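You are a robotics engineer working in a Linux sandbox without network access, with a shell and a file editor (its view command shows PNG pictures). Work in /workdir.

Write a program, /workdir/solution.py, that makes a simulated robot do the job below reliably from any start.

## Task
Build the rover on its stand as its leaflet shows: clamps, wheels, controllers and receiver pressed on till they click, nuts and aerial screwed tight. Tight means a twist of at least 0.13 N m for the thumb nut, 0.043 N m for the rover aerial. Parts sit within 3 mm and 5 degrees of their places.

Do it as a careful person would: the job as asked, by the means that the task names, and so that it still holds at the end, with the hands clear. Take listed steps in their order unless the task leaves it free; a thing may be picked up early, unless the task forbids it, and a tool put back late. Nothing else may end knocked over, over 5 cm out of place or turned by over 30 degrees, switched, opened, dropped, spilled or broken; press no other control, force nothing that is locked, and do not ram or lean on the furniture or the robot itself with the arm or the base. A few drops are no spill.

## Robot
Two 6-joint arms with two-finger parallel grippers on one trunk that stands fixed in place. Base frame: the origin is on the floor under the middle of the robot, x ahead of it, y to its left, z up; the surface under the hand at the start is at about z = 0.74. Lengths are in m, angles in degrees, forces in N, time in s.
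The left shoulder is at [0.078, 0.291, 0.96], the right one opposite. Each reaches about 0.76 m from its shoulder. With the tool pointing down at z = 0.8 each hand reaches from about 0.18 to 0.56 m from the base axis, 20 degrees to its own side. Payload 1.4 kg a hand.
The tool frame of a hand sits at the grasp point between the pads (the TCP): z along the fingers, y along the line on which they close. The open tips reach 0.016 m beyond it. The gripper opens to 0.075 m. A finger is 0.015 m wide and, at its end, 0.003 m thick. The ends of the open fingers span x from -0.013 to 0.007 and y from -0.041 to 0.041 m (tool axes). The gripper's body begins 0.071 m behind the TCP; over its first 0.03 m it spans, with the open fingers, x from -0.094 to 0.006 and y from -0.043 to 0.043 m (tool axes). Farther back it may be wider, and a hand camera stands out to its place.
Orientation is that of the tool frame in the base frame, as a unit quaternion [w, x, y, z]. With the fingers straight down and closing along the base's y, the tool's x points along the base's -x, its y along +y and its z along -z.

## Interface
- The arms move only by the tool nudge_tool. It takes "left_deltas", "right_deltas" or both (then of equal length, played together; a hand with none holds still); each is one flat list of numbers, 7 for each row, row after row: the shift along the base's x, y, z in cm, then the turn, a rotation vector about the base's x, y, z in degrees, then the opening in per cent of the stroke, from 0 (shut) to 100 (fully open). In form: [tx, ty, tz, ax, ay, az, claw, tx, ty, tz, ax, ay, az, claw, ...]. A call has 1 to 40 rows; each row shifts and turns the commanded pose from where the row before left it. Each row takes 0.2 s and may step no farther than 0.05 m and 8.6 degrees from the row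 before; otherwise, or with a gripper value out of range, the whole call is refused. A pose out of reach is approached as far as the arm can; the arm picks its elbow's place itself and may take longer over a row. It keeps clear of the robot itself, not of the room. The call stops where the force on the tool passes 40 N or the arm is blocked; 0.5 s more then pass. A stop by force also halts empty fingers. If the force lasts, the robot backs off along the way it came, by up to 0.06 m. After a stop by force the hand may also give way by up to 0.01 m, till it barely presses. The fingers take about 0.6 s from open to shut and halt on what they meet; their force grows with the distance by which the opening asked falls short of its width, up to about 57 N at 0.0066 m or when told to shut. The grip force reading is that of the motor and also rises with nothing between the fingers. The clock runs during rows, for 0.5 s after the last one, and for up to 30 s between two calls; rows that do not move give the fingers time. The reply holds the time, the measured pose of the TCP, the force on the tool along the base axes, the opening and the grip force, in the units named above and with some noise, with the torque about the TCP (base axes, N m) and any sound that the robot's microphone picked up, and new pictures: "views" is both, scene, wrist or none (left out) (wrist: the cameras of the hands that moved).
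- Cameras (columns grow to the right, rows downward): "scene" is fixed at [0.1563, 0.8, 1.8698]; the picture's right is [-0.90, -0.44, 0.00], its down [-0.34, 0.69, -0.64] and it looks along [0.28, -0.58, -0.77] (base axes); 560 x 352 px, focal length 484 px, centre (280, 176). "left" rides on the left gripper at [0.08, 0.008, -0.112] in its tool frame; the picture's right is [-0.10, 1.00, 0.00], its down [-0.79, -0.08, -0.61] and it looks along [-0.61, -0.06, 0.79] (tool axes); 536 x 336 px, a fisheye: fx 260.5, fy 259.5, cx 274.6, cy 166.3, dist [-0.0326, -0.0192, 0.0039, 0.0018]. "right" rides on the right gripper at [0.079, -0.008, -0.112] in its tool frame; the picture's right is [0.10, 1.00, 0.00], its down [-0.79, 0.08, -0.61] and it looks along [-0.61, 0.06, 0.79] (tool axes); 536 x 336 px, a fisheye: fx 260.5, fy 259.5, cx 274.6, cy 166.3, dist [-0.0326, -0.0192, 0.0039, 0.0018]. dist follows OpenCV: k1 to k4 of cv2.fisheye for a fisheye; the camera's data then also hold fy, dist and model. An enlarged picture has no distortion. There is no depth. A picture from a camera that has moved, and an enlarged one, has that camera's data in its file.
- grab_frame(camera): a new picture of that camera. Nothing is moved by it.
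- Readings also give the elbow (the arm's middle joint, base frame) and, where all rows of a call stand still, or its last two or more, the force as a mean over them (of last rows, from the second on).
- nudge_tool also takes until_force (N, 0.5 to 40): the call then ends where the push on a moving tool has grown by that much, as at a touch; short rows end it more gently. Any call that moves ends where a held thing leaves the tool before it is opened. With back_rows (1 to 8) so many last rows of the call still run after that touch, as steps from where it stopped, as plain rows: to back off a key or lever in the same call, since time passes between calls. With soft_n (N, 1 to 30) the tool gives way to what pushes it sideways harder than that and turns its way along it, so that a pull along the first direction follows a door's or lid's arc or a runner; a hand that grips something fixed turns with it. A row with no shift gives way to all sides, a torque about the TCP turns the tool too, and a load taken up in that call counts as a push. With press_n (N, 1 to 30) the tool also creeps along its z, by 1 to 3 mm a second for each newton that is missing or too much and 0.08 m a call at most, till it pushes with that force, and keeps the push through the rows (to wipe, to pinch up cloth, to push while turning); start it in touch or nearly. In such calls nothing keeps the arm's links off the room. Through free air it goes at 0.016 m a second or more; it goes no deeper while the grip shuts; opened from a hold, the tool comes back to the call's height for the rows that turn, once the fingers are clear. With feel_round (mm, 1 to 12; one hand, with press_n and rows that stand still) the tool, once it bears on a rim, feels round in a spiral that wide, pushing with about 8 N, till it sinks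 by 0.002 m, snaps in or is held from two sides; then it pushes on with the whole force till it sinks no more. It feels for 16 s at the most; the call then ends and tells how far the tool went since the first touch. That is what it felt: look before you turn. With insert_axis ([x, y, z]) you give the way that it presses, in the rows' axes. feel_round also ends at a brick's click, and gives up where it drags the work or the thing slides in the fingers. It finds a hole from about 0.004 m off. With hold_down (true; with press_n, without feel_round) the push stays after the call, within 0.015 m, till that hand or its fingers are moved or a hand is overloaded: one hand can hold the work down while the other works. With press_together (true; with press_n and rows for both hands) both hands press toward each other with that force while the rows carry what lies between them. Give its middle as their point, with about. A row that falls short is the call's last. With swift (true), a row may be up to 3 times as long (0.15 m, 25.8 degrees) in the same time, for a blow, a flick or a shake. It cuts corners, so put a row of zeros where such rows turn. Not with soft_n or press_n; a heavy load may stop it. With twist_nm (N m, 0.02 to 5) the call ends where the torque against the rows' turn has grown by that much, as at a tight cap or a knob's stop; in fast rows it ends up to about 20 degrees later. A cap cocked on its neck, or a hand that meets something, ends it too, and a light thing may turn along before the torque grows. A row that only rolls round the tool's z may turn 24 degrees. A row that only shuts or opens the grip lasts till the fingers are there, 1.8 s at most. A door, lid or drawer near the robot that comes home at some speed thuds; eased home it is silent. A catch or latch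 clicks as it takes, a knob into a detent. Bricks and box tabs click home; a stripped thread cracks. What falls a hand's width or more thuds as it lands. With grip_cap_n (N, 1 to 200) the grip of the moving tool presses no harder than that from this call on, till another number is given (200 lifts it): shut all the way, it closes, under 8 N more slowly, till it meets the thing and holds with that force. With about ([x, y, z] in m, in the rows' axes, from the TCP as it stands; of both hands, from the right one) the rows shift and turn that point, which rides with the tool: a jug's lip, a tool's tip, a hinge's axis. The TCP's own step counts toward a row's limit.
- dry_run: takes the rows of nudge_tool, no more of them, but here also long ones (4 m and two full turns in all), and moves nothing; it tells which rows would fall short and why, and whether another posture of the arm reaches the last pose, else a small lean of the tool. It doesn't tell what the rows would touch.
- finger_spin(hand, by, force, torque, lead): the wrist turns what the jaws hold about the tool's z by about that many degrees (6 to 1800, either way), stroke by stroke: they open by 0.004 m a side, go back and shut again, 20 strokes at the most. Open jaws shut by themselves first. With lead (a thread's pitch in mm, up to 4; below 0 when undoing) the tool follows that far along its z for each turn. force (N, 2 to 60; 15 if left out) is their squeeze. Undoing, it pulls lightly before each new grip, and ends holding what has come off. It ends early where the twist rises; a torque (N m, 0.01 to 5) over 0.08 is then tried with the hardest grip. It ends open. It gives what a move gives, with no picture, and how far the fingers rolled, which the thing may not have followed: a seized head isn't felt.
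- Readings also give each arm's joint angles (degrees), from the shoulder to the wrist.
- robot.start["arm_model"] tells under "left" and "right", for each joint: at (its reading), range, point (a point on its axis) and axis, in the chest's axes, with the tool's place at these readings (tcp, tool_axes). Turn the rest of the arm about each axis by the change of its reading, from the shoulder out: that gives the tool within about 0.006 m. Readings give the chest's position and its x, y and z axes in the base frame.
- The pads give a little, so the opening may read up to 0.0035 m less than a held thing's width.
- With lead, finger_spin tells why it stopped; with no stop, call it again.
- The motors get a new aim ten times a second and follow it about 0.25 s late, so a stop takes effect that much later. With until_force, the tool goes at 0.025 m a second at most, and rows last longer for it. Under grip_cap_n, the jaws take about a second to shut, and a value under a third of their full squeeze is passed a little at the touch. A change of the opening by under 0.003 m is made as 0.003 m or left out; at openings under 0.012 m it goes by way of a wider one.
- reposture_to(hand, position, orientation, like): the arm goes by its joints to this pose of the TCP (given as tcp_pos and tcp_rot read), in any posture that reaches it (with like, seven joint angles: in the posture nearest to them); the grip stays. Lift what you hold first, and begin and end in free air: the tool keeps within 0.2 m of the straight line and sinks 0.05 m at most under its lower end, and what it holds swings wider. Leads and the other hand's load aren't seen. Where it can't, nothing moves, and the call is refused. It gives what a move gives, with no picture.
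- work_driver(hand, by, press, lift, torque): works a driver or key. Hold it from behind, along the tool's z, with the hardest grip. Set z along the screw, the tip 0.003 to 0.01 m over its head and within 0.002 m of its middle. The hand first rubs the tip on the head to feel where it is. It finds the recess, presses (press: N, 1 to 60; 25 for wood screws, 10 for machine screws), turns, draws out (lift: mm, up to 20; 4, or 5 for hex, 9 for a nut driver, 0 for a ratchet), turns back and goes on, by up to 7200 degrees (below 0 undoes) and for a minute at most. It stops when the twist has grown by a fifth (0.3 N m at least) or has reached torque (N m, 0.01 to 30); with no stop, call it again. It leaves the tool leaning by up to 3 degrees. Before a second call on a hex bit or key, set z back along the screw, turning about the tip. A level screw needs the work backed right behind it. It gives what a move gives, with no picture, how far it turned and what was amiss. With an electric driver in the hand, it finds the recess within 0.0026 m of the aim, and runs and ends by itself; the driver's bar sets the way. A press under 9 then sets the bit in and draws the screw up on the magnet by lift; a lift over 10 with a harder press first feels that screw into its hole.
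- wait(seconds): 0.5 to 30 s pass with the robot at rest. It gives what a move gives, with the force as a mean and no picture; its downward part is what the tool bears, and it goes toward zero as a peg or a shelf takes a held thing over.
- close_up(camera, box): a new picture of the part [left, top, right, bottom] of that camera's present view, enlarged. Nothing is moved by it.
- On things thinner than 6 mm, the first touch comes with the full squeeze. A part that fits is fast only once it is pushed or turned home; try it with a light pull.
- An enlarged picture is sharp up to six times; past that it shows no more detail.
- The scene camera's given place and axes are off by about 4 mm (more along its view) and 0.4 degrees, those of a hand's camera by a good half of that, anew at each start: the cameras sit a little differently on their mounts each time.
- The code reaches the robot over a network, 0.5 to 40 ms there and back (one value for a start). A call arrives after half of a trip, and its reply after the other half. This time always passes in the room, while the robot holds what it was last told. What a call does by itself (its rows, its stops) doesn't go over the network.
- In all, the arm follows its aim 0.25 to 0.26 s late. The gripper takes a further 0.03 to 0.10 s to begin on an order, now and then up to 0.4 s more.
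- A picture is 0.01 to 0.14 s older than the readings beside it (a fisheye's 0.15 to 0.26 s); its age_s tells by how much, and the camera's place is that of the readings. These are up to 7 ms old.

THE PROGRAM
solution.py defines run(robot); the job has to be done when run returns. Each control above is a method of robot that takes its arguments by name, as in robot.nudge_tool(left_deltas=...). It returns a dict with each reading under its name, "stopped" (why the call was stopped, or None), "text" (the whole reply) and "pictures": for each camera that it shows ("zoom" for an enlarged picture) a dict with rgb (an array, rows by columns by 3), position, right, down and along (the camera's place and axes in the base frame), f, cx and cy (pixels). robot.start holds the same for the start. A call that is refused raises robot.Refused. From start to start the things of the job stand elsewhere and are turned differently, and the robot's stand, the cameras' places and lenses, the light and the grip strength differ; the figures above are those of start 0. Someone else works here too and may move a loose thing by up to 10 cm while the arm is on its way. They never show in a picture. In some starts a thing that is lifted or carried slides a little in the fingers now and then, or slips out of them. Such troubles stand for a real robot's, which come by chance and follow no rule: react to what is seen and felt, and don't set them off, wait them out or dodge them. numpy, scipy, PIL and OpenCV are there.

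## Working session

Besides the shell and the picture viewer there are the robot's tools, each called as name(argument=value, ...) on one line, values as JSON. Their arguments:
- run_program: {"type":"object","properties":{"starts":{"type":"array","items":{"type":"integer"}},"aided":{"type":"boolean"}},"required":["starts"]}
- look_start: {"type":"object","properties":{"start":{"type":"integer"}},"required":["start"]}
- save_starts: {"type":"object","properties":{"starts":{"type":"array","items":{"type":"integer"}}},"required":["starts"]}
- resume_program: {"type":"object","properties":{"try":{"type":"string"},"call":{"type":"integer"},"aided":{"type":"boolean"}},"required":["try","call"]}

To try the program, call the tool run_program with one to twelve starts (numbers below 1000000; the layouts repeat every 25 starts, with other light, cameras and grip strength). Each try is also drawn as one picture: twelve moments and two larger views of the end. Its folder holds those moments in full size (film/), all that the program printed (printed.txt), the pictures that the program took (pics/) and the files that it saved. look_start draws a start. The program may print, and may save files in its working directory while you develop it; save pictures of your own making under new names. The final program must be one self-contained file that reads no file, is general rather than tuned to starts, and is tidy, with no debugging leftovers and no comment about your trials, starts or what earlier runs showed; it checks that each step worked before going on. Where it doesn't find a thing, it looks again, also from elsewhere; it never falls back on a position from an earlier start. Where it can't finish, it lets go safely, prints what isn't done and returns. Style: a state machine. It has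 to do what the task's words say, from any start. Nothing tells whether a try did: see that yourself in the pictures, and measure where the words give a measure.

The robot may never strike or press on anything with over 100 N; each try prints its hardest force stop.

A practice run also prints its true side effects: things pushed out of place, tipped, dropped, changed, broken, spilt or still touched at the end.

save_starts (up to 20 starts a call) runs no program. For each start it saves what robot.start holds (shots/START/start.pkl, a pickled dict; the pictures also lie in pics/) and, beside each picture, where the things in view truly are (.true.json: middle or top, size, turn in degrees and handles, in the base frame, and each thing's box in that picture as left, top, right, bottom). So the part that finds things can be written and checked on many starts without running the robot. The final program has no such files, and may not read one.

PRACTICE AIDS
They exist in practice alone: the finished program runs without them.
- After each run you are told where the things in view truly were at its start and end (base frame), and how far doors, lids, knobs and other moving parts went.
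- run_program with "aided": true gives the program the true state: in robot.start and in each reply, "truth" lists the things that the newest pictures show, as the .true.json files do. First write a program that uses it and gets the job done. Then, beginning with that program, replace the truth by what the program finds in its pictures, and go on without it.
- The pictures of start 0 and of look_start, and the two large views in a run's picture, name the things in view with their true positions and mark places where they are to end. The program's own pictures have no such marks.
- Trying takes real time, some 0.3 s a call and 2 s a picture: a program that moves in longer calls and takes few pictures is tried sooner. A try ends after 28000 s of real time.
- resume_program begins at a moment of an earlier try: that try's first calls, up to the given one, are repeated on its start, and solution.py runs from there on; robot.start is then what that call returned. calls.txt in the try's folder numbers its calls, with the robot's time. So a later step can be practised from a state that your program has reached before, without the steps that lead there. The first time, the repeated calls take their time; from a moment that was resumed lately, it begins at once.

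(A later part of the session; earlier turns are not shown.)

```bash
cd /workdir; sed -n 1,270p src/h_skills.py
```

```text
from g_job import *  #dev


# ---------------------------------------------------------------- handling parts

SQUEEZE = {'aerial': 25, 'nut': 25}
LIGHT_GRIP = 10
FENCED = ('battery', 'controller', 'receiver')
CORNERS = np.array([(1, 1), (1, -1), (-1, 1), (-1, -1)])
ROUND = ('wheel', 'nut', 'aerial')


def size_of(thing):
    return np.linalg.norm(SURFACES[thing.name], axis=1).max()


class Fitting:
    """The moves that bring a held part into its seat: goal is its pose there, way the side from which it comes."""

    def __init__(self, arm, seat, goal, base):
        self.arm, self.seat, self.thing, self.goal = arm, seat, arm.load, goal
        self.in_base, self.way = inv(base) @ goal, base[:3, :3] @ seat.way
        self.pecks, self.offset, self.sighted = 0, np.zeros(3), False

    def sight_line(self):
        """The direction across the way in along which the camera looks, and so tells places worst."""
        ray = (self.goal - self.arm.pose @ self.arm.mount)[:3, 3]
        ray -= self.way * (ray @ self.way)
        return ray / np.linalg.norm(ray)

    def entered(self):
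        return -5 * MM < self.height() < self.seat.inside

    def part(self, height):
        return nudged(self.goal @ shift(z=np.interp(height / MM, *self.seat.sway)), height * self.way + self.offset)

    def tool(self, height):
        return self.part(height) @ inv(self.thing.local)

    def height(self):
        return (self.thing.pose - self.goal)[:3, 3] @ self.way

    def aside(self):
        return (self.thing.pose - self.part(self.height()))[:3, 3]

    def hover(self, height):
        self.arm.line(self.tool(height), 0.004, 0)
        self.arm.settle(self.tool(height), 0.7 + 1.5 * np.abs(self.way), self.thing.local)

    def push(self, force, inward=0.0):
        """Pushes the part toward its seat, and back along its own axis."""
        self.arm.lean_on(self.arm.pose, -force * self.way - inward * self.goal[:3, 2], self.thing.pose[:3, 3], still=0)

    def advance(self):
        """Moves the part in until it is home or stuck. A motor that rests on the wall is slid off it."""
        while self.height() > MM:
            target = max(self.height() - 7 * MM, -2.5 * MM)
            self.arm.follow([self.tool(h) for h in np.linspace(self.height(), target, 5)[1:]], 0)
            say('     advance', self.height() / MM, self.aside() / MM)  #dev
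            on_wall = self.seat.name == 'motor' and abs(self.height() / MM - WALL_TOP) < 2.7
            for force in ((0.7, 2.5), (2.5, 1.5)) if on_wall else ((3,),):
                if self.height() > target + 3.5 * MM:
                    self.push(*force)
                    say('     pushed ', force, self.height() / MM, self.aside() / MM)  #dev
            if self.height() > target + 3.5 * MM:
                return

    def peck(self, tries):
        """Sets the part in. Where it meets a rim, it is lifted and set down anew, ever farther round the aim."""
        for _ in range(tries):
            line = self.sight_line()
            axes = np.array([1.6 * line, 0.7 * np.cross(self.way, line)])
            self.offset = np.clip(0.35 * (self.pecks - 1), 0, 2.5) * MM * rz(137 * self.pecks)[:2, 0] @ axes
            self.pecks += 1
            self.hover(min(self.height(), self.seat.rim) + 3.5 * MM)
            self.advance()
            if self.height() < self.seat.inside:
                return
            self.arm.allow_for(-self.aside())

    def tilted(self, corner, share, inset, height):
        """The tool's pose with a corner of the part dipped by a share of the full tilt, at an inset and a height from its place."""
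        size = self.thing.solids[0].corners[:, :2].max(0)
        point, slopes = np.r_[size * corner, 0], np.degrees(2 * MM / size) * corner
        M = pose(rx(-share * slopes[1]) @ ry(share * slopes[0]), point - inset * np.r_[corner, 0] + UP * height)
        return self.goal @ M @ pose(None, -point) @ inv(self.thing.local)

    def corners(self):
        """The part's corners that the arm can dip without stretching out, those farthest from the hand first."""
        arm, toward = self.arm, (self.goal[:3, :3].T @ self.arm.pose[:3, 2])[:2]
        least = min(arm.room(self.tool(0), ELBOW_STEADY - 8) - 1, 0)
        corners = [c for c in CORNERS if arm.room(self.tilted(c, 1, 0, 0), ELBOW_STEADY - 8) > least]
        return sorted(corners, key=lambda corner: -corner @ toward)[:2]

    def tip_in(self, corner):
        """Dips one corner of a flat-bottomed part into its fence, pushes it into the fence's corner and lays it flat."""
        arm, rim, tool = self.arm, self.seat.rim, functools.partial(self.tilted, corner)
        point, outward = np.r_[self.thing.solids[0].corners[:, :2].max(0) * corner, 0], np.r_[corner, 0]
        arm.line(nudged(arm.pose, UP * max(rim + 2 * MM - self.height(), 0)), still=0)
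        arm.line(tool(1, 1.8 * MM, rim + 2 * MM), 0.005, 0)
        arm.settle(tool(1, 1.8 * MM, rim + 2 * MM), (1, 1, 1.3), self.thing.local @ pose(None, point))
        arm.line(tool(1, 1.8 * MM, rim - 3.5 * MM), 0.002, 0)
        say('     dipped', move(inv(self.goal) @ self.thing.pose, point) / MM - point / MM)  #dev
        sideways, at = self.goal[:3, :3] @ outward * 1.3, move(self.goal, point)
        arm.lean_on(tool(1, 0, rim - 3 * MM), sideways, at, steps=3, still=0)
        say('     cornered', move(inv(self.goal) @ self.thing.pose, point) / MM - point / MM)  #dev
        arm.send([arm.pushing(tool(k, 0, rim - 3 * MM), sideways - 2.5 * (1 - k) * UP, at) for k in np.linspace(0.85, 0, 6)])
        say('     flat', six_numbers(inv(self.goal) @ self.thing.pose))  #dev
        arm.send([arm.pushing(self.tool(0), 0.5 * sideways - 3.5 * UP, self.goal[:3, 3], twist)
                  for twist in (0.2, 0.2, -0.2, -0.2, 0)])
        say('     twisted', six_numbers(inv(self.goal) @ self.thing.pose))  #dev

    def caught(self):
        """Whether a threaded part sits over its stud: leaned on from two sides, it stays where it is."""
        start, line, places = self.arm.pose, self.sight_line(), []
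        for side in (1, -1):
            self.arm.lean_on(start, 2 * side * line - UP, self.thing.pose[:3, 3], steps=4, still=0)
            places.append(self.thing.pose[:3, 3])
        middle = nudged(start, np.mean(places, axis=0) - move(start @ self.thing.local, np.zeros(3)))
        self.arm.lean_on(middle, -UP, self.thing.pose[:3, 3], still=0)
        say('     caught', (places[0] - places[1]) / MM, self.height() / MM, self.aside() / MM)  #dev
        return abs((places[0] - places[1]) @ line) < 5 * MM

    def start_thread(self):
        """Gives a threaded part its first clockwise turn, with a light grip; tells whether it then sits on its stud."""
        arm = self.arm
        if not self.caught():
            return False
        arm.popped = False
        arm.open_to(0, 1, grip_cap_n=LIGHT_GRIP)
        axis, start = pose(None, self.thing.pose[:3, 3]), arm.pose
        arm.follow([nudged(axis @ pose(rz(-a)) @ inv(axis) @ start, -2.5 * MM * UP) for a in range(5, FIRST_TURN + 1, 5)])
        if arm.popped and not self.caught():
            arm.open_to(0, 1, grip_cap_n=SQUEEZE[self.thing.name])
            return False
        return True


class Handler(Workbench):
    """Takes parts, lays them down, fits and fastens them."""

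    def sight(self, thing, view, guess, covariance, tries=30):
        """A thing's pose as a view shows it near a guess, and how sure that is."""
        others, guess = self.bodies(view, thing), inv(view.pose) @ guess
        fit = locate(view, thing.solids, guess, covariance, others, tries)
        trace(thing.name, view, fit, thing.solids, others, guess, likelihood(view, thing.solids, fit, others))  #dev
        spin = heading((inv(guess) @ fit.pose)[:, 0]) if thing.name in ROUND else 0
        return view.pose @ fit.pose @ pose(rz(-spin)), likelihood(view, thing.solids, fit, others)

    def resting(self, thing):
        """How a loose thing should lie, going by where it was last seen, and how far it may differ from that."""
        M, rest, far = thing.pose, thing.rest, thing.spread
        racks = [t for t in self.things if t.name == 'rack' and t not in (thing, thing.home)]
        under = [move(inv(t.pose) @ M, SURFACES[thing.name])[:, :2] / MM - (53, 0) for t in racks]
        if rest is None or any((np.abs(p) < (86, 48)).all(1).any() for p in under):
            return M, doubt([2, 2, far / 2 + 1, far, far, 2.5], level(M))
        M = pose(rz(heading((M @ inv(rest))[:, 0])), (*M[:2, 3], TABLE + rest[2, 3])) @ pose(rest[:3, :3])
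        height = 0.7 + 3 * np.linalg.norm((M - self.chassis.pose)[:3, 3])
        return M, doubt([0.4, 0.4, far / 2 + 1, far, far, height], level(M))

    def right_way_round(self, thing, view, M, sure):
        """A sighted pose and how sure it is; or the same turned round, if the looks so far speak for that."""
        middle, back = move(M, thing.solids[0].centre), inv(view.pose)
        turned = pose(rz(180), middle) @ pose(None, -middle) @ M
        evidence = spokes(view, back @ M) if thing.name == 'wheel' else favours(
            view, thing.solids, back @ M, back @ turned, self.bodies(view, thing))
        say('   evidence', thing.name, thing.evidence, evidence)  #dev
        total = min(thing.evidence, 1.5) + evidence
        if total < 0:
            M, sure = self.sight(thing, view, turned, doubt([1, 1, 2, 2, 2, 1.5], level(turned)), 8)
        return M, sure, abs(total)

    def refresh(self, thing, view, least=0.36):
        """Takes a loose thing's pose from a view; tells whether it was found there."""
        if thing.name == 'aerial' and thing.home and self.refresh(thing.home, view):
            guess = thing.home.pose @ thing.rest
            M, sure = self.sight(thing, view, guess, doubt([1.5, 1.5, 0.5, 1, 1, 0.4], level(guess)))
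        else:
            guess, covariance = self.resting(thing)
            misread = view.arm.calibration.doubt(view, guess)
            M, sure = self.sight(thing, view, guess, misread + covariance)
            if sure < 0.55 and thing.name in GRIPS:
                askew = self.sight(thing, view, guess, misread + doubt([7, 7, 12, 10, 10, 3], level(guess)), 70)
                M, sure = askew if askew[1] > max(sure + 0.15, 0.6) else (M, sure)
        evidence = thing.evidence
        if thing.name in ALIKE_BOTH_WAYS and sure > 0.25:
            M, sure, evidence = self.right_way_round(thing, view, M, sure)
        if sure < (0.5 if thing.name == 'wheel' else least):
            return False
        for t in self.things:
            if t.home is thing and t.spread > 4:
                t.put(M @ inv(thing.pose) @ t.pose)
        thing.put(M)
        thing.spread, thing.evidence = 2.0, evidence
        return True

    def in_sight(self, arm, M, thing):
        return self.openness(arm, M, move(thing.pose, SURFACES[thing.name][::9]), thing)

    def inspect(self, thing, carry=None):
        """Looks at a part and its neighbours, if it can from the side that the hand will come from; tells whether it is there."""
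        stances = []
        if carry:
            M = nudged(carry.take.tool, -0.09 * carry.take.tool[:3, 2])
            M[2, 3] += max(0, TABLE + HEADROOM - move(M, hand_shape(STROKE)[2])[:, 2].min())
            usable = carry.arm.room(M) > 2 and carry.arm.strain(M, 90) < 1 and self.in_sight(carry.arm, M, thing) > 0.6
            stances = [(carry.arm, M)] if usable else []
        found = False
        for k, (arm, M) in enumerate((stances + self.viewpoints(move(thing.pose, SURFACES[thing.name][::9]), thing))[:6]):
            arm.claw = 100.0
            self.travel(arm, M, 2)
            view = arm.look(thing.pose[:3, 3], 0.11)
            for t in self.things:
                if t.parent is None and t not in (self.chassis, thing) and t.spread > 4 \
                        and view.inside(view.pixel(move(inv(view.pose), t.pose[:3, 3])), 30):
                    self.refresh(t, view, 0.5)
            found |= self.refresh(thing, view)
            if thing.evidence > 0.45 if found else k == 1:
                break
        return found

    def last_look(self, arm, thing):
        """Looks at a part from just before it, unless something hides it; tells whether it is still there."""
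        return self.in_sight(arm, arm.pose, thing) < 0.45 or self.refresh(thing, arm.look(thing.pose[:3, 3], size_of(thing) + 0.02))

    def take(self, arm, hold):
        """Picks a part up; tells whether it was still there."""
        thing, way = hold.thing, way_out(hold.tool)
        tool_in_part, likeness = inv(thing.pose) @ hold.tool, inv(thing.pose) @ hold.part
        arm.claw = 100 * hold.opening / STROKE
        arm.tried.append(hold.tool)
        above = nudged(hold.tool, HOVER * way)
        if np.abs(gap(arm.pose, above)[:3]).max() > 25 or np.abs(gap(arm.pose, above)[3:5]).max() > 90:
            self.travel(arm, above, 0)
        else:
            arm.line(nudged(above, UP * 0.01), 0.025, 0)
        arm.line(nudged(hold.tool, 0.7 * HOVER * way), still=2)
        if not self.last_look(arm, thing):
            return False
        if np.linalg.norm(gap(hold.tool, thing.pose @ tool_in_part)[:3]) > 40:
            raise Trouble(f'the {thing.name} lies otherwise than it seemed')
        self.pinch(arm, hold, thing.pose @ tool_in_part, thing.pose @ likeness, way)
        arm.line(nudged(arm.pose, UP * 0.015), 0.005, 0)
        arm.line(nudged(arm.pose, UP * 0.03), still=2)
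        self.feel_load(arm.look(thing.pose[:3, 3], size_of(thing) + 0.01))
        return True

    def pinch(self, arm, hold, tool, part, way):
        """Comes along a way to the pose tool and shuts on the part, which the fingers then set straight."""
        thing = hold.thing
        arm.follow([nudged(tool, k * HOVER * way) for k in (0.55, 0.55, 0.4, 0.25, 0.1, 0)], 0)
        arm.settle(tool, (1.2, 1.2, 1.3), tries=4)
        arm.open_to(0, 4, grip_cap_n=SQUEEZE.get(thing.name, 200))
        say('   grip', arm.width / MM, 'for', hold.width / MM, gap(tool, arm.pose))  #dev
        if not -3 * MM < arm.width - hold.width < 4 * MM:
            thing.spread = 5.0
            raise Trouble(f'the fingers missed the {thing.name}')
        miss = six_numbers(inv(tool) @ arm.pose) * (0, 1, 0, 1, 0, 1)
        thing.put(arm.pose @ inv(tool @ small_pose(miss)) @ part, arm)
        arm.load, thing.gripped = thing, thing.local

    def feel_load(self, view):
        """Takes from a hand's view how its part sits in the fingers: as it was gripped, unless it has plainly slid."""
        arm, thing = view.arm, view.arm.load
        at, pitch = inv(thing.gripped) @ pose(None, PAD), 1 if thing.name in THREADS else 3
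        best = self.sight(thing, view, arm.pose @ thing.gripped, doubt([0.7, pitch, 0.7, 1, 0.5, 1], at), 15)
        for sigmas, tries, below, gain in (([1.2, 6, 1.2, 2.5, 0.7, 2.5], 20, 0.85, 0.04), ([2, 10, 2, 4, 1, 4], 50, 0.45, 0.06)):
            if best[1] < below:
                slid = self.sight(thing, view, thing.pose, doubt(sigmas, at), tries)
                far = np.linalg.norm(gap(thing.pose @ at, slid[0] @ at)[3:]) > 2.5 * sigmas[3]
```

```bash
cd /workdir; sed -n 270,523p src/h_skills.py
```

```text
                far = np.linalg.norm(gap(thing.pose @ at, slid[0] @ at)[3:]) > 2.5 * sigmas[3]
                if slid[1] > max(best[1] + gain + 0.15 * far, 0.36):
                    best, thing.gripped = slid, inv(arm.pose) @ slid[0]
        if best[1] > 0.28:
            thing.put(best[0], arm)

    def draw_back(self, arm, opening):
        """Eases off, opens the fingers and takes them away."""
        start = arm.pose
        arm.line(start, still=0)
        arm.open_to(opening, 2)
        arm.follow([nudged(start, d * MM * way_out(start)) for d in (3, 7, 12, 20, 32, 45)], 2)

    def let_go(self, arm, opening, parent=None):
        arm.load.put(arm.load.pose, parent)
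        arm.load = None
        self.draw_back(arm, opening)

    def lay_down(self, arm, hold):
        thing = arm.load
        self.travel(arm, nudged(hold.part @ inv(thing.local), UP * 0.04), 2)
        self.feel_load(arm.look(thing.pose[:3, 3], size_of(thing) + 0.01))
        tool = hold.part @ inv(thing.local)
        for _ in range(4):
            arm.line(nudged(tool, UP * 0.015), still=0)
            arm.settle(nudged(tool, UP * 0.015), (1, 1, 3), thing.local, tries=3 if thing.home else 0)
            arm.line(nudged(tool, -UP * 3 * MM), 0.005)
            if gap(tool, arm.pose)[5] < 4:
                break
        self.let_go(arm, hold.opening)
        thing.spread = 4.0

    def drag(self, thing):
        """Drags a part that no grip can reach to a nearer or freer place."""
        plan = best_drag(self.arms, thing, self.points(thing), self.later_points(thing))
        if plan is None:
            raise Trouble(f'the {thing.name} is out of reach')
        (arm, path, force), before = plan, thing.pose
        arm.claw = 0.0
        self.travel(arm, nudged(path[0], UP * 0.028), 2)
        self.last_look(arm, thing)
        path = nudged(path, (thing.pose - before)[:3, 3])
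        start, ahead = path[0], move(path[-1], PAD) - move(path[0], PAD)
        above, ahead = nudged(start, UP * (4 if force else 11) * MM), ahead / np.linalg.norm(ahead)
        arm.tried.append(start)
        arm.line(above, 0.008, 0)
        arm.settle(above, (1.5, 1.5, 2))
        arm.line(start, 0.003, 0)
        arm.lean_on(start, -force * UP, move(start, PAD), still=0)
        arm.send([arm.pushing(M, max(force, 0.7) * (0.7 * ahead - UP), move(M, PAD)) for M in path[1:]], 1)
        say('   dragged', force, gap(path[-1], arm.pose), gap(start, path[-1])[3:])  #dev
        thing.put(nudged(thing.pose, (move(arm.pose, PAD) - move(start, PAD)) * (1, 1, 0)))
        arm.lean_on(arm.pose, np.zeros(3), move(arm.pose, PAD), still=0)
        arm.line(nudged(arm.pose, UP * 0.03 - 0.005 * ahead), 0.006)

    # ------------------------------------------------------------ fitting and fastening

    def sight_base(self, seat, view):
        """The pose of the thing that a seat is on, as a view shows it, or None."""
        base, chassis = self.base_of(seat), self.sight_chassis(view)
        if chassis is None or base is self.chassis:
            return chassis
        M, sure = self.sight(base, view, chassis @ base.local, doubt([0.15, 0.15, 0.3, 0.4, 0.4, 0.3]), 3)
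        return M if sure > 0.35 else chassis @ base.local

    def correction(self, seat, arm):
        """The motion from where a seat is taken to be to where the arm's camera shows it."""
        base = self.base_of(seat).pose
        seen = self.sight_base(seat, arm.look((base @ seat.home)[:3, 3], 0.1))
        return np.eye(4) if seen is None else seen @ inv(base)

    def aim(self, fitting, radius):
        """Looks at the held part and its seat together."""
        arm = fitting.arm
        view = arm.look(fitting.goal[:3, 3] + fitting.seat.rim * fitting.way, radius)
        self.feel_load(view)
        base = self.sight_base(fitting.seat, view)
        if base is not None:
            fitting.goal, fitting.sighted = base @ fitting.in_base, True
        tool = self.base_of(fitting.seat).pose @ fitting.in_base @ inv(fitting.thing.local)
        say('   aim', fitting.height() / MM, fitting.aside() / MM, 'room', arm.room(tool), clearance(tool, arm.width + MM, self.points()) / MM)  #dev
        if fitting.height() > fitting.seat.inside and (arm.room(tool, LOW[2]) < -4 or clearance(tool, arm.width + MM, self.points()) < -2 * MM):
            raise Trouble(f'the {fitting.thing.name} sits badly in the fingers')

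    def secure(self, fitting, radius):
        """Makes sure of a part that seems to have entered its seat, before the fingers leave it; tells whether it has."""
        arm, finish = fitting.arm, fitting.seat.finish
        if finish == 'click':
            arm.press(arm.pose, -fitting.way, fitting.thing.pose[:3, 3])
        if finish == 'screw' and not fitting.start_thread():
            arm.line(nudged(arm.pose, UP * (fitting.seat.rim + 0.004 - fitting.height())), 0.004, 2)
        elif finish != 'click' or arm.clicked:
            return True
        self.aim(fitting, radius)
        return False

    def insert(self, fitting):
        """Brings the held part before its seat and sets it in."""
        arm, seat, radius = fitting.arm, fitting.seat, 0.025 + size_of(fitting.thing)
        arm.tried.append(fitting.tool(0))
        self.travel(arm, nudged(fitting.tool(seat.rim + 0.012), 0.02 * UP), 2)
        self.aim(fitting, 0.11)
        arm.line(fitting.tool(seat.rim + 0.006), 0.008, 2)
        self.aim(fitting, radius)
        if not fitting.sighted:
            raise Trouble(f'the seat of the {seat.name} cannot be seen')
        for attempt in range(6):
            corners = fitting.corners() if seat.name in FENCED and attempt % 3 < 2 else []
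            if corners:
                fitting.tip_in(corners[attempt % 3 % len(corners)])
            else:
                fitting.peck(3)
            fitting.push(1)
            arm.send([], 1)
            self.aim(fitting, radius)
            if arm.clicked or fitting.entered() and (self.secure(fitting, radius) or attempt > 2 and seat.finish == 'click'):
                return
        raise Trouble(f'the {seat.name} does not go into its seat')

    def misfit(self, seat, arm):
        """Looks at a part in its seat. Returns how proud it stands (mm), how far aside (mm) and how far it leans; or None.
        One view tells distance poorly, so the part is first looked for on the line along which it went in."""
        thing, base = seat.thing, self.base_of(seat)
        view = arm.look(thing.pose[:3, 3], 0.03 + size_of(thing))
        seen = self.sight_base(seat, view)
        if seen is None:
            return None
        guess = seen @ inv(base.pose) @ thing.pose
        home = min(seen @ seat.home @ likenesses(thing.name), key=lambda M: np.abs(M - guess).sum())
        in_line = nudged(home, seen[:3, :3] @ seat.way * max((inv(seen) @ guess - seat.home)[:3, 3] @ seat.way, 0) / 2)
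        lean = 1 if seat.fast else 3
        M, sure = self.sight(thing, view, in_line, doubt([lean, lean, lean, *(0.6 + 3 * np.abs(seat.way))], level(in_line)), 16)
        for sigmas, tries in (([3, 3, 2, 1.5, 1.5, 2.5], 20), ([8, 8, 8, 5, 5, 5], 60)):
            if sure < 0.6:
                other = self.sight(thing, view, guess, doubt(sigmas, level(guess)), tries)
                M, sure = other if other[1] > sure + 0.08 else (M, sure)
        if sure < 0.35:
            return None
        M = inv(seen) @ M
        thing.put(base.pose @ M, self.chassis)
        off, lean = (M - seat.home)[:3, 3] / MM, np.degrees(np.arccos(min(M[:3, 2] @ seat.home[:3, 2], 1)))
        say('   MISFIT', seat.name, off, lean, sure)  #dev
        return off @ seat.way, np.linalg.norm(np.cross(off, seat.way)), lean

    def second_look(self, seat):
        """The misfit of a part as it shows from higher up, or None."""
        for arm, M in self.viewpoints(move(seat.thing.pose, SURFACES[seat.name][::9]), seat.thing)[:4]:
            self.travel(arm, M, 2)
            misfit = self.misfit(seat, arm)
            if misfit:
                return misfit
        return None

    def squeeze(self, seat):
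        """Presses a wheel home by shutting the fingers on it and the wall behind it; returns the arm that did it."""
        thing, base = seat.thing, self.chassis.pose
        proud = np.clip((inv(base) @ thing.pose - seat.home)[:3, 3] @ seat.way, MM, seat.rim)
        thing.put(base @ nudged(seat.home, proud * seat.way), self.chassis)
        hub = seat.home[:3, 3] + (proud + 10 * MM) * seat.way
        arm, tool, opening = next(vices(self.arms, base, hub, self.points()), (None,) * 3)
        if arm is None:
            return self.poke(seat, PRESSES)
        arm.tried.append(tool)
        arm.claw, arm.clicked = 100 * (opening + 4 * MM) / STROKE, False
        self.travel(arm, nudged(tool, HOVER * way_out(tool)), 2)
        tool = self.correction(seat, arm) @ tool
        arm.follow([nudged(tool, d * MM * way_out(tool)) for d in (40, 32, 24)], 0)
        arm.claw = 100 * (opening + MM) / STROKE
        arm.line(nudged(tool, 0.019 * way_out(tool)), still=0)
        arm.settle(nudged(tool, 0.019 * way_out(tool)), (1.2, 2, 3))
        arm.follow([nudged(tool, d * MM * way_out(tool)) for d in (15, 10, 5, 0)], 0)
        arm.settle(tool, (1.5, 2.5, 1.5), tries=4)
        say('   vice', gap(tool, arm.pose), opening / MM, arm.width / MM, turn_vector(tool[:3, :3] @ np.diag([-1, 1, -1.0])))  #dev
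        if gap(tool, arm.pose)[5] < 5.5:
            arm.open_to(opening - 0.02, 6, grip_cap_n=200)
        say('   squeezed', gap(tool, arm.pose), arm.width / MM, arm.clicked)  #dev
        self.draw_back(arm, opening + MM)
        return arm

    def poke(self, seat, forces):
        """Presses a part home with the shut fingers; returns the arm that did it."""
        thing, base = seat.thing, self.base_of(seat).pose
        way, home = base[:3, :3] @ seat.way, base @ seat.home
        point = home[:3, 3] + way * (move(pose(home[:3, :3]), SURFACES[thing.name]) @ way).max()
        proud = max((thing.pose - home)[:3, 3] @ way, 0)
        arm, tool = next(pokes(self.arms, point, -way, self.points(thing), min(max(forces), 26)), (None, None))
        if arm is None:
            raise Trouble(f'there is no room to press on the {thing.name}')
        arm.tried.append(tool)
        arm.claw, arm.clicked = 0.0, False
        self.travel(arm, nudged(tool, way * (proud + 0.015) + UP * 0.02), 2)
        seen = self.correction(seat, arm)
        tool, point = seen @ tool, move(seen, point)
        arm.line(nudged(tool, way * (proud + 0.004)), 0.006, 0)
        arm.settle(nudged(tool, way * (proud + 0.004)), (1.5, 1.5, 1.5))
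        arm.line(tool, 0.003, 0)
        arm.press(tool, -way, point, forces)
        arm.line(nudged(tool, way * 0.015), 0.004, 0)
        arm.claw = 70.0
        arm.line(nudged(tool, way * 0.02 + UP * 0.025), still=2)
        thing.put(home, self.chassis)
        return arm

    def stroke(self, arm, path, width, grip, **options):
        """Grips a threaded part, turns it along a path of tool poses and goes back with open fingers. Returns the
        share of the path that it got through and why it was stopped, if it was; or None if the hand has strayed."""
        if arm.rows > MOST_ROWS:
            arm.restate_aim()
        arm.settle(path[0], (1.5, 1.5, 1.8), tries=2)
        arm.open_to(0, 1, grip_cap_n=grip)
        held = abs(arm.width - width) < 3 * MM
        at = gap(path[0], arm.pose)  #dev
        stopped = arm.send(arm.led([nudged(M, -UP * (2 + grip / 15) * MM) for M in path[1:]]), **options) if held else None
        k = int(np.argmin([abs(gap(arm.pose, M)[2]) for M in path]))
        say('   stroke grip', grip, 'w', arm.width / MM, 'at', at[3:], 'end', k, len(path), gap(path[k], arm.pose), 'T', arm.torque, stopped)  #dev
        arm.open_to(width + 0.008, 1)
        if not held or np.abs(gap(path[k], arm.pose)[3:]).max() > 9:
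            return None
        arm.follow(path[k::-1], 0)
        return k / (len(path) - 1), stopped

    def screw(self, seat):
        """Runs a threaded part down with a light grip, and tightens it with one that slips before the thread strips.
        A hand that strays comes anew, for a shorter arc. Returns the arm, and whether the part resisted twice running."""
        thread, base, width = THREADS[seat.name], self.base_of(seat).pose, GRIPS[seat.name][0].width
        arm, arc = best_arc(self.arms, Station(seat.name, base @ seat.home, self.points(seat.thing), UP))
        if len(arc) < 3:
            raise Trouble(f'there is no room to turn the {seat.name}')
        rise = UP * thread.pitch * MM / 360
        left, resisted = np.clip((seat.thing.pose - base @ seat.home)[2, 3], 0, thread.length * MM) / rise[2], 0
        for attempt in range(4):
            trim = min(attempt, (len(arc) - 3) // 2)
            arm.claw = 100 * (width + 0.008) / STROKE
            self.travel(arm, nudged(arc[trim], max(left, 0) * rise + 0.035 * way_out(arc[trim])), 2)
            tools = self.correction(seat, arm) @ arc[trim:len(arc) - trim]
            path = np.array([tools[0]] + [M for A, B in zip(tools, tools[1:]) for M in steps_between(A, B, 1, 8)])
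            arm.line(nudged(path[0], max(left, 0) * rise + 0.01 * way_out(path[0])), 0.008, 0)
            arm.settle(nudged(path[0], max(left, 0) * rise + 0.01 * way_out(path[0])), (2, 2, 3))
            arm.line(nudged(path[0], max(left, 0) * rise), 0.005, 0)
            say('   ARC', arm.hand, len(tools), np.degrees(np.arccos(-tools[0][2, 2])), left * rise[2] / MM, arm.joints(tools)[:, 2].min())  #dev
            while left > -900 and resisted < 2:
                options = {'twist_nm': 1.15 * thread.tight} if left <= 400 else {}
                turned = self.stroke(arm, nudged(path, max(left, 0) * rise), width, thread.grip if options else LIGHT_GRIP, **options)
                if not turned:
                    break
                share, stopped = turned
                resisted = resisted + 1 if options and stopped and 'left the tool' not in stopped else 0
                left -= max(share * 15 * (len(tools) - 1), 15)
                say('     left', left)  #dev
            arm.follow([nudged(arm.pose, d * MM * way_out(arm.pose)) for d in (5, 12, 20, 32, 45)], 2)
            if turned:
                break
        seat.thing.put(base @ nudged(seat.home, max(left, 0) * rise * (resisted < 2)), self.chassis)
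        return arm, resisted == 2
```

```bash
cd /workdir; cat src/e_world.py; cat src/d_arms.py | sed -n 1,150p
```

```text
from d_arms import *  #dev


# ---------------------------------------------------------------- finding things on the table

def kind(count, signs, rests=((np.eye(3), 0),), period=360):
    """How many there are, their signs (a paint, its middle in mm, its area in mm2), the ways they lie, their symmetry."""
    return SimpleNamespace(count=count, signs=signs, rests=[shift(z=z) @ pose(R) for R, z in rests], period=period)


KINDS = {
    'chassis': kind(1, [('orange', (-90, 0, 4), 100, 1500), ('dark', (0, 0, 5), 9000, 40000)], [(None, STAND / MM)]),
    'rack': kind(2, [('wood', (62, 0, 5), 5000, 26000)]),
    'holder': kind(1, [('wood', (0, 0, 5), 500, 3500)], period=90),
    'deck': kind(1, [('blue', (0, 0, 4), 3500, 16000)]),
    'battery': kind(1, [('blue', (0, 0, 12), 900, 5500)], period=180),
    'clamp': kind(2, [('orange', (0, 0, 3), 250, 2400)], [(rx(90), 8)]),
    'motor': kind(4, [('red', (0, 0, -14.6), 50, 600)], [(ry(90), 9.9)]),
    'nut': kind(2, [('red', (0, 0, 7), 120, 900)], period=10),
    'controller': kind(2, [('red', (0, 0, 5), 50, 1500), ('any', (0, 0, 8), 200, 2400)], period=180),
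    'receiver': kind(1, [('dark', (0, 0, 7), 200, 2000), ('any', (0, 0, 7), 300, 2400)]),
    'wheel': kind(4, [('yellow', (0, 0, 0), 200, 2500)], [(rx(-90), 27.6)]),
    'aerial': kind(1, [('black', (0, 0, 30), 300, 2500)], [(None, 0), (ry(90), 6.3)]),
}
ALIKE_BOTH_WAYS = ('clamp', 'deck', 'receiver', 'wheel')
WORK_AREA = np.array([[0.26, -0.78], [0.84, 0.56]])


def surface(solids, spacing=2.5 * MM):
    """Points along all edges of the solids, and more sparsely over their ends."""
    points = []
    for s in solids:
        ends = list(s.corners[s.edges[:, :2]])
        for ring in np.split(s.corners, 2):
            lines = [(ring[0], ring[1], ring[3], ring[2])] if len(ring) == 4 else []
            for a, b, c, d in lines:
                n = int(np.linalg.norm(b - a) / (3 * spacing)) + 2
                ends += list(zip(np.linspace(a, b, n)[1:-1], np.linspace(c, d, n)[1:-1]))
        points += [np.linspace(a, b, int(np.linalg.norm(b - a) / spacing) + 2) for a, b in ends]
    points = np.vstack(points)
    return points[np.unique(np.round(points / (0.5 * spacing)), axis=0, return_index=True)[1]]


SURFACES = {name: surface(solids) for name, solids in MODELS.items()}


class Thing:
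    """A thing that lies loose (on the table or in its home, in one of its rests), or rides on a parent: the chassis or
    an arm. Its spread (mm) tells how well its place is known, its evidence how sure it is which way round it lies."""

    def __init__(self, name, M, merit=0.0, rest=None):
        self.name, self.local, self.parent, self.merit, self.rest = name, M, None, merit, rest
        self.home, self.gripped, self.spread = None, None, 8.0
        self.evidence = 0.0 if name in ALIKE_BOTH_WAYS else np.inf

    @property
    def pose(self):
        return self.local if self.parent is None else self.parent.pose @ self.local

    @property
    def solids(self):
        return MODELS[self.name]

    def put(self, M, parent=None):
        self.parent, self.local = parent, M if parent is None else inv(parent.pose) @ M


def with_contents(name):
    return MODELS[name] + [s.moved(M) for inner, M in CONTENTS.get(name, []) for s in MODELS[inner]]


def stretch(point):
    """How far a point lies from the nearer shoulder, as seen from above."""
    return min(np.linalg.norm(point[:2] - shoulder(hand)[:2]) for hand in SIDE)


def within_reach(point):
    return stretch(point) < 0.8 and (point[:2] > WORK_AREA[0]).all() and (point[:2] < WORK_AREA[1]).all()


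def blobs(view, paint, height, areas, others):
    """The places on the table of the patches of a paint that have the right size and belong to nothing known."""
    mask = (view.busy() if paint == 'any' else view.paints()[PAINTS.index(paint)] > 0.5).astype(np.uint8)
    for solids, M in others:
        for s in solids:
            corners = move(M, s.corners)
            if corners[:, 2].min() > 0.01 and s.paint != 'wood':
                cv2.fillConvexPoly(mask, cv2.convexHull(np.round(view.pixel(corners)).astype(np.int32)), 0)
    scale = view.f * MM / np.linalg.norm(view.ground(view.size / 2, height) - view.pose[:3, 3])
    brush = np.ones((int(2 * scale) * 2 + 1,) * 2, np.uint8)
    mask = cv2.morphologyEx(mask, cv2.MORPH_CLOSE, brush)
    if paint in ('any', 'black', 'dark'):
        mask = cv2.morphologyEx(mask, cv2.MORPH_OPEN, brush)
    _, _, stats, middles = cv2.connectedComponentsWithStats(mask)
    for pixels, uv in zip(stats[1:, 4], middles[1:]):
        point, right, below = view.ground(uv + [(0, 0), (1, 0), (0, 1)], height)
        area = pixels * abs(np.cross(right - point, below - point)[2]) / MM ** 2
        if areas[0] < area < areas[1] and within_reach(point):
            yield point


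def likelihood(view, solids, fit, others):
    """How surely a fit shows the thing (0 to 1), going by its edges, its paints and how much of it is in sight."""
    shown = len(patches(view, solids, fit.pose, others)[1]) / max(len(patches(view, solids, fit.pose)[1]), 1)
    paint = max(paint_match(view, solids, fit.pose, others), 0.6 * fit.found ** 2)
    return fit.found * paint * min(1.0, 0.3 + 1.4 * shown)


def recognise(view, name, rest, spot, point, others):
    """The best pose of a kind of thing that lies with its spot at point, and the merit of the fit."""
    sort, solids, back = KINDS[name], with_contents(name), inv(view.pose)
    size = np.linalg.norm(SURFACES[name] - spot, axis=1).max()
    scale = view.f / move(back, point)[2]
    reach = (0.009 + 0.2 * size) * scale
    view = view.crop(view.pixel(move(back, point)), reach + (size + 0.03) * scale)
    cell, finds = int(np.clip(round(size * scale / 20), 1, 4)), []
    for yaw in np.arange(0, sort.period, 10 if size > 0.05 else 15):
        M = pose(rz(yaw)) @ rest
        M[:3, 3] = point - M[:3, :3] @ spot
        edges, faces = outline(view, solids, back @ M, others, 100), patches(view, solids, back @ M, others, 70)
        if len(edges[0]) >= 12:
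            step, score = slide(view, back @ M, edges, faces, cell, reach)
            M[:3, 3] += view.ground(view.pixel(move(back, point)) + step, point[2]) - point
            finds.append((score, M))
    best = (np.eye(4), 0.0)
    for _, M in sorted(finds, key=lambda f: -f[0])[:3]:
        fit = snap(view, solids, back @ M, back @ M, doubt([0.5, 0.5, 8, 6, 6, 0.5], level(M)), others,
                   (3 * cell + 2, 2 * cell + 2, cell + 2, 3, 3, 2, 2))
        best = max(best, (view.pose @ fit.pose, likelihood(view, solids, fit, others)), key=lambda b: b[1])
    return best


def overlap(one, two):
    """Whether two things would stand in each other."""
    if 'rack' in (one.name, two.name):
        return False
    small, large = sorted((one, two), key=lambda t: np.ptp(SURFACES[t.name], axis=0).prod())
    points, shape = move(inv(large.pose) @ small.pose, SURFACES[small.name]), SURFACES[large.name]
    return np.mean(((points > shape.min(0) - MM) & (points < shape.max(0) + MM)).all(1)) > 0.12


def detect(view, names, known, others):
    """The things of these kinds that a view shows beside the known ones, best first; others may hide them."""
    finds, things = [], []
    for name in names:
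        for (paint, spot, *areas), rest in itertools.product(KINDS[name].signs, KINDS[name].rests):
            spot = np.array(spot) * MM
            finds += [Thing(name, *recognise(view, name, rest, spot, point, others), rest)
                      for point in blobs(view, paint, TABLE + move(rest, spot)[2], areas, others)]
    for thing in sorted(finds, key=lambda t: -t.merit):
        wanted = sum(t.name == thing.name for t in known + things) < KINDS[thing.name].count
        if wanted and thing.merit > 0.28 and not any(overlap(thing, t) for t in known + things):
            things.append(thing)
    return things


def overview(robot):
    """The work area as the scene camera sees it, pieced together from enlarged pictures."""
    whole = view_of(robot.start['pictures']['scene'])
    corners = np.array([(x, y, TABLE) for x in WORK_AREA[:, 0] for y in WORK_AREA[:, 1]])
    corners = move(inv(whole.pose), corners)
    uv = whole.pixel(corners)
    low, high = np.maximum(uv.min(0), 0).astype(int), np.minimum(uv.max(0), whole.size).astype(int)
    zoom = corners[:, 2].mean() / whole.f / (0.9 * MM)
    tile, area = (whole.size / zoom).astype(int), cv2.convexHull(uv.astype(np.float32))
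    centre = (whole.centre - low) * zoom
    size = tuple(int(v) for v in (high - low) * zoom)
    rgb = np.zeros(size[::-1] + (3,), np.uint8)
    starts = [np.linspace(a, b - t, int((b - a - t) / (t - 4)) + 2).astype(int) for a, b, t in zip(low, high, tile)]
    for corner in itertools.product(*starts):
        frame = (corner + tile * np.array([(0, 0), (1, 0), (1, 1), (0, 1)])).astype(np.float32)
        if cv2.intersectConvexConvex(area, frame)[0] > 0.05 * np.prod(tile):
            picture = robot.close_up(camera='scene', box=[int(v) for v in (*frame[0], *frame[2])])['pictures']['zoom']
            k = whole.f * zoom / picture['f']
            warp = np.array([[k, 0, centre[0] - k * picture['cx']], [0, k, centre[1] - k * picture['cy']]])
            cv2.warpAffine(np.ascontiguousarray(picture['rgb']), warp, size, rgb, borderMode=cv2.BORDER_TRANSPARENT)
    return View(rgb, whole.f * zoom, centre, whole.pose)
from c_vision import *  #dev


# ---------------------------------------------------------------- the arms and their calibration

STROKE = 0.075
PLAY = 0.11
HOME = np.array([0, 10, 90, 80, 90, 0.0])
LAG = np.array([0.11, 0.33, 0.16, 0.13, 0.14, 0.14])
STIFFNESS = np.array([1.4, 1.4, 1.4, 0.175, 0.175, 0.175])
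MOST_LAG, MOST_FORCE, MOST_ROWS = 21, 34, 200
ELBOW_ROOM, ELBOW_STEADY = 30, 55
TRUNK_RADIUS, WRIST_RADIUS, FOREARM_RADIUS = 0.222, 0.065, 0.05
PEDESTAL_FRONT, PEDESTAL_TOP = 0.19, 0.85
PRESSES = (5, 12, 18, 24, 28, 32)
SLANTS = np.array([r * rz(a)[:2, 0] for r in np.arange(0, 0.36, 0.025) for a in range(0, 360, 15)])


class Trouble(Exception):
    """A step did not come off as planned."""


def steps_between(A, B, length, angle):
    """Poses on the straight way from A to B, at most that many metres and degrees apart."""
    way, turn = B[:3, 3] - A[:3, 3], turn_vector(B[:3, :3] @ A[:3, :3].T)
    n = int(max(np.linalg.norm(way) / length, np.linalg.norm(turn) / angle)) + 1
    return [pose(turn_matrix(turn * k / n) @ A[:3, :3], A[:3, 3] + way * k / n) for k in range(1, n + 1)]


def gap(A, B):
    """The turn (degrees) and the shift (millimetres) from A to B, along the base's axes."""
    return np.r_[turn_vector(B[:3, :3] @ A[:3, :3].T), (B[:3, 3] - A[:3, 3]) / MM]


def beyond(M, x):
    """The pose whose gap from M is x."""
    return pose(turn_matrix(x[:3]) @ M[:3, :3], M[:3, 3] + x[3:] * MM)


class Arm:
    """One arm. 'read' and 'aim' are poses as the robot counts them; all others are true poses."""

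    def __init__(self, hand, robot):
        self.hand, self.robot = hand, robot
        self.calibration, self.play, self.yaw = Calibration(hand), 0.0, None
        self.claw, self.load, self.sag, self.clicked, self.popped = 100.0, None, np.zeros(3), False, False
        self.lens = {k: robot.start['pictures'][hand][k] for k in ('f', 'cx', 'cy')}
        self.update(robot.start)
        self.aim, self.adrift, self.rows = self.read, False, 0
        self.other, self.tried, self.wall = None, [], -1.0
        self.mount = inv(self.read) @ camera_pose(robot.start['pictures'][hand])

    def update(self, reply):
        w, x, y, z = reply[self.hand + '_tcp_rot']
        self.read = pose(Rotation.from_quat([x, y, z, w]).as_matrix(), reply[self.hand + '_tcp_pos'])
        self.q = np.delete(np.array(reply[self.hand + '_joint angles'], float), 2)
        self.width = reply[self.hand + '_grip_width']
        self.force = np.array(reply.get(self.hand + '_mean force', reply[self.hand + '_wrist_force']), float)
        self.torque = np.array(reply[self.hand + '_torque'], float)
        yaw = inverse(self.hand, self.read)[0]
        self.play = float(np.clip(self.play - (yaw - (self.yaw or yaw)), -PLAY, PLAY))
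        self.yaw = yaw

    @property
    def pose(self):
        return self.calibration.tool(self)

    def joints(self, M, least_elbow=0.0):
        """The joint readings at which the tool truly stands at a pose, or at each of a stack of poses."""
        base, tool = self.calibration.ends()
        return inverse(self.hand, inv(base) @ M @ inv(tool), least_elbow) - self.calibration.offsets(self.play)

    def at(self, q):
        base, tool = self.calibration.ends()
        return base @ forward(self.hand, q + self.calibration.offsets(self.play)) @ tool

    def wall_gap(self, M):
        """How far hand and wrist keep from the wall on the robot's right, at a pose or at a stack of poses."""
        wrist = -M[..., 1, :3] @ (CRANK, 0, HAND) - WRIST_RADIUS
        return M[..., 1, 3] + np.minimum((M[..., 1, :3] @ PALM_CORNERS.T).min(-1), wrist) - self.wall

    def room(self, M, elbow=ELBOW_ROOM):
        """How many degrees the joints keep from their ends at a pose, or at a stack of poses; below 0 is out of reach.
        Every three millimetres that the arm keeps from the robot's body and from the wall count as a degree."""
        q = self.joints(M)
        yaw, pitch = np.radians(-SIDE[self.hand] * q[..., 0]), np.radians(q[..., 1:4].sum(-1))
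        x, y, z = np.moveaxis(M[..., :3, 3] - M[..., :3, :3] @ (CRANK, 0, HAND), -1, 0)
        back = WRIST * np.sin(pitch).clip(0)
        x, y, z = x - back * np.cos(yaw), y - back * np.sin(yaw), z - WRIST * np.cos(pitch)
        gaps = [np.hypot(x, y) - TRUNK_RADIUS, self.wall_gap(M),
                np.hypot(np.maximum(x - PEDESTAL_FRONT, 0), np.maximum(z - PEDESTAL_TOP, 0)) - FOREARM_RADIUS]
        return np.min([np.minimum(q - LOW, HIGH - q).min(-1), q[..., 2] + min(self.calibration.x[2], 0) - elbow,
                       np.min(gaps, axis=0) / (3 * MM)], axis=0)

    def strain(self, T, room):
        """The cost of tool poses: it grows near the ends of the arm's reach, and near poses that this step has tried."""
        apart = [((T - M)[..., :3, :] / (0.3, 0.3, 0.3, 0.015)) ** 2 for M in self.tried]
        return 1.5 * np.exp(-np.abs(room) / 8) + sum(2 * np.exp(-d.sum((-1, -2))) for d in apart)

    def restate_aim(self):
        """Gives the robot the aim outright: its own creeps away over many rows, and jumps when a call ends early."""
        x, y, z, w = Rotation.from_matrix(self.aim[:3, :3]).as_quat().tolist()
        self.adrift, self.rows = False, 0
        with contextlib.suppress(self.robot.Refused):
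            self.update(self.robot.reposture_to(hand=self.hand, position=self.aim[:3, 3].tolist(), orientation=[w, x, y, z],
                                                like=np.insert(inverse(self.hand, self.aim), 2, 0).tolist()))

    def send(self, aims, still=0, **options):
        """Plays aims as rows, then stands still; returns why the call ended early, if it did."""
        if self.adrift:
            self.restate_aim()
        rows = []
        for M in aims:
            for way in steps_between(self.aim, M, 0.048, 8.4):
                for step in steps_between(self.aim, reachable(self.hand, way), 0.049, 8.5):
                    x = gap(self.aim, step)
                    rows.append([*(x[3:] / 10), *x[:3], self.claw])
                    self.aim = step
        rows += [[0, 0, 0, 0, 0, 0, self.claw]] * still
        self.rows += len(rows)
        for i in range(0, len(rows), 40):
            deltas = {self.hand + '_deltas': [float(v) for row in rows[i:i + 40] for v in row]}
            reply = self.robot.nudge_tool(**deltas, **options)
            self.update(reply)
            self.clicked |= any(word in str(reply.get('heard')) for word in ('snap', 'click'))
            self.popped |= 'pop' in str(reply.get('heard'))
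            stopped = reply['stopped'] or ('out of reach' in reply['text'] or self.q[2] < 12) and 'fell short'
            if stopped:
                self.aim, self.adrift, self.other.adrift = reachable(self.hand, self.read), True, True
                return stopped
        return None

    def led(self, poses):
        """Aims for a way through poses, with each joint led by as much as its friction holds it back."""
        q = self.joints(np.array([self.pose, *poses]), ELBOW_ROOM - 3)
        ways = np.diff(q, axis=0)
        return [nudged(forward(self.hand, a), self.sag) for a in q[1:] + LAG * np.tanh(ways * len(ways) / 0.08)]

    def follow(self, poses, still=1):
        stopped = self.send(self.led(poses), still)
        if stopped and 'left the tool' in stopped and not self.load:
            stopped = self.send(self.led(poses[np.argmin([np.abs(gap(self.pose, M)).sum() for M in poses]):]), still)
        if stopped:
            self.tried.append(poses[-1])
            raise Trouble(f'the {self.hand} arm {stopped}')

    def line(self, M, step=0.012, still=1):
        self.follow(steps_between(self.pose, M, step, 400 * step), still)

    def come_to_rest(self):
```

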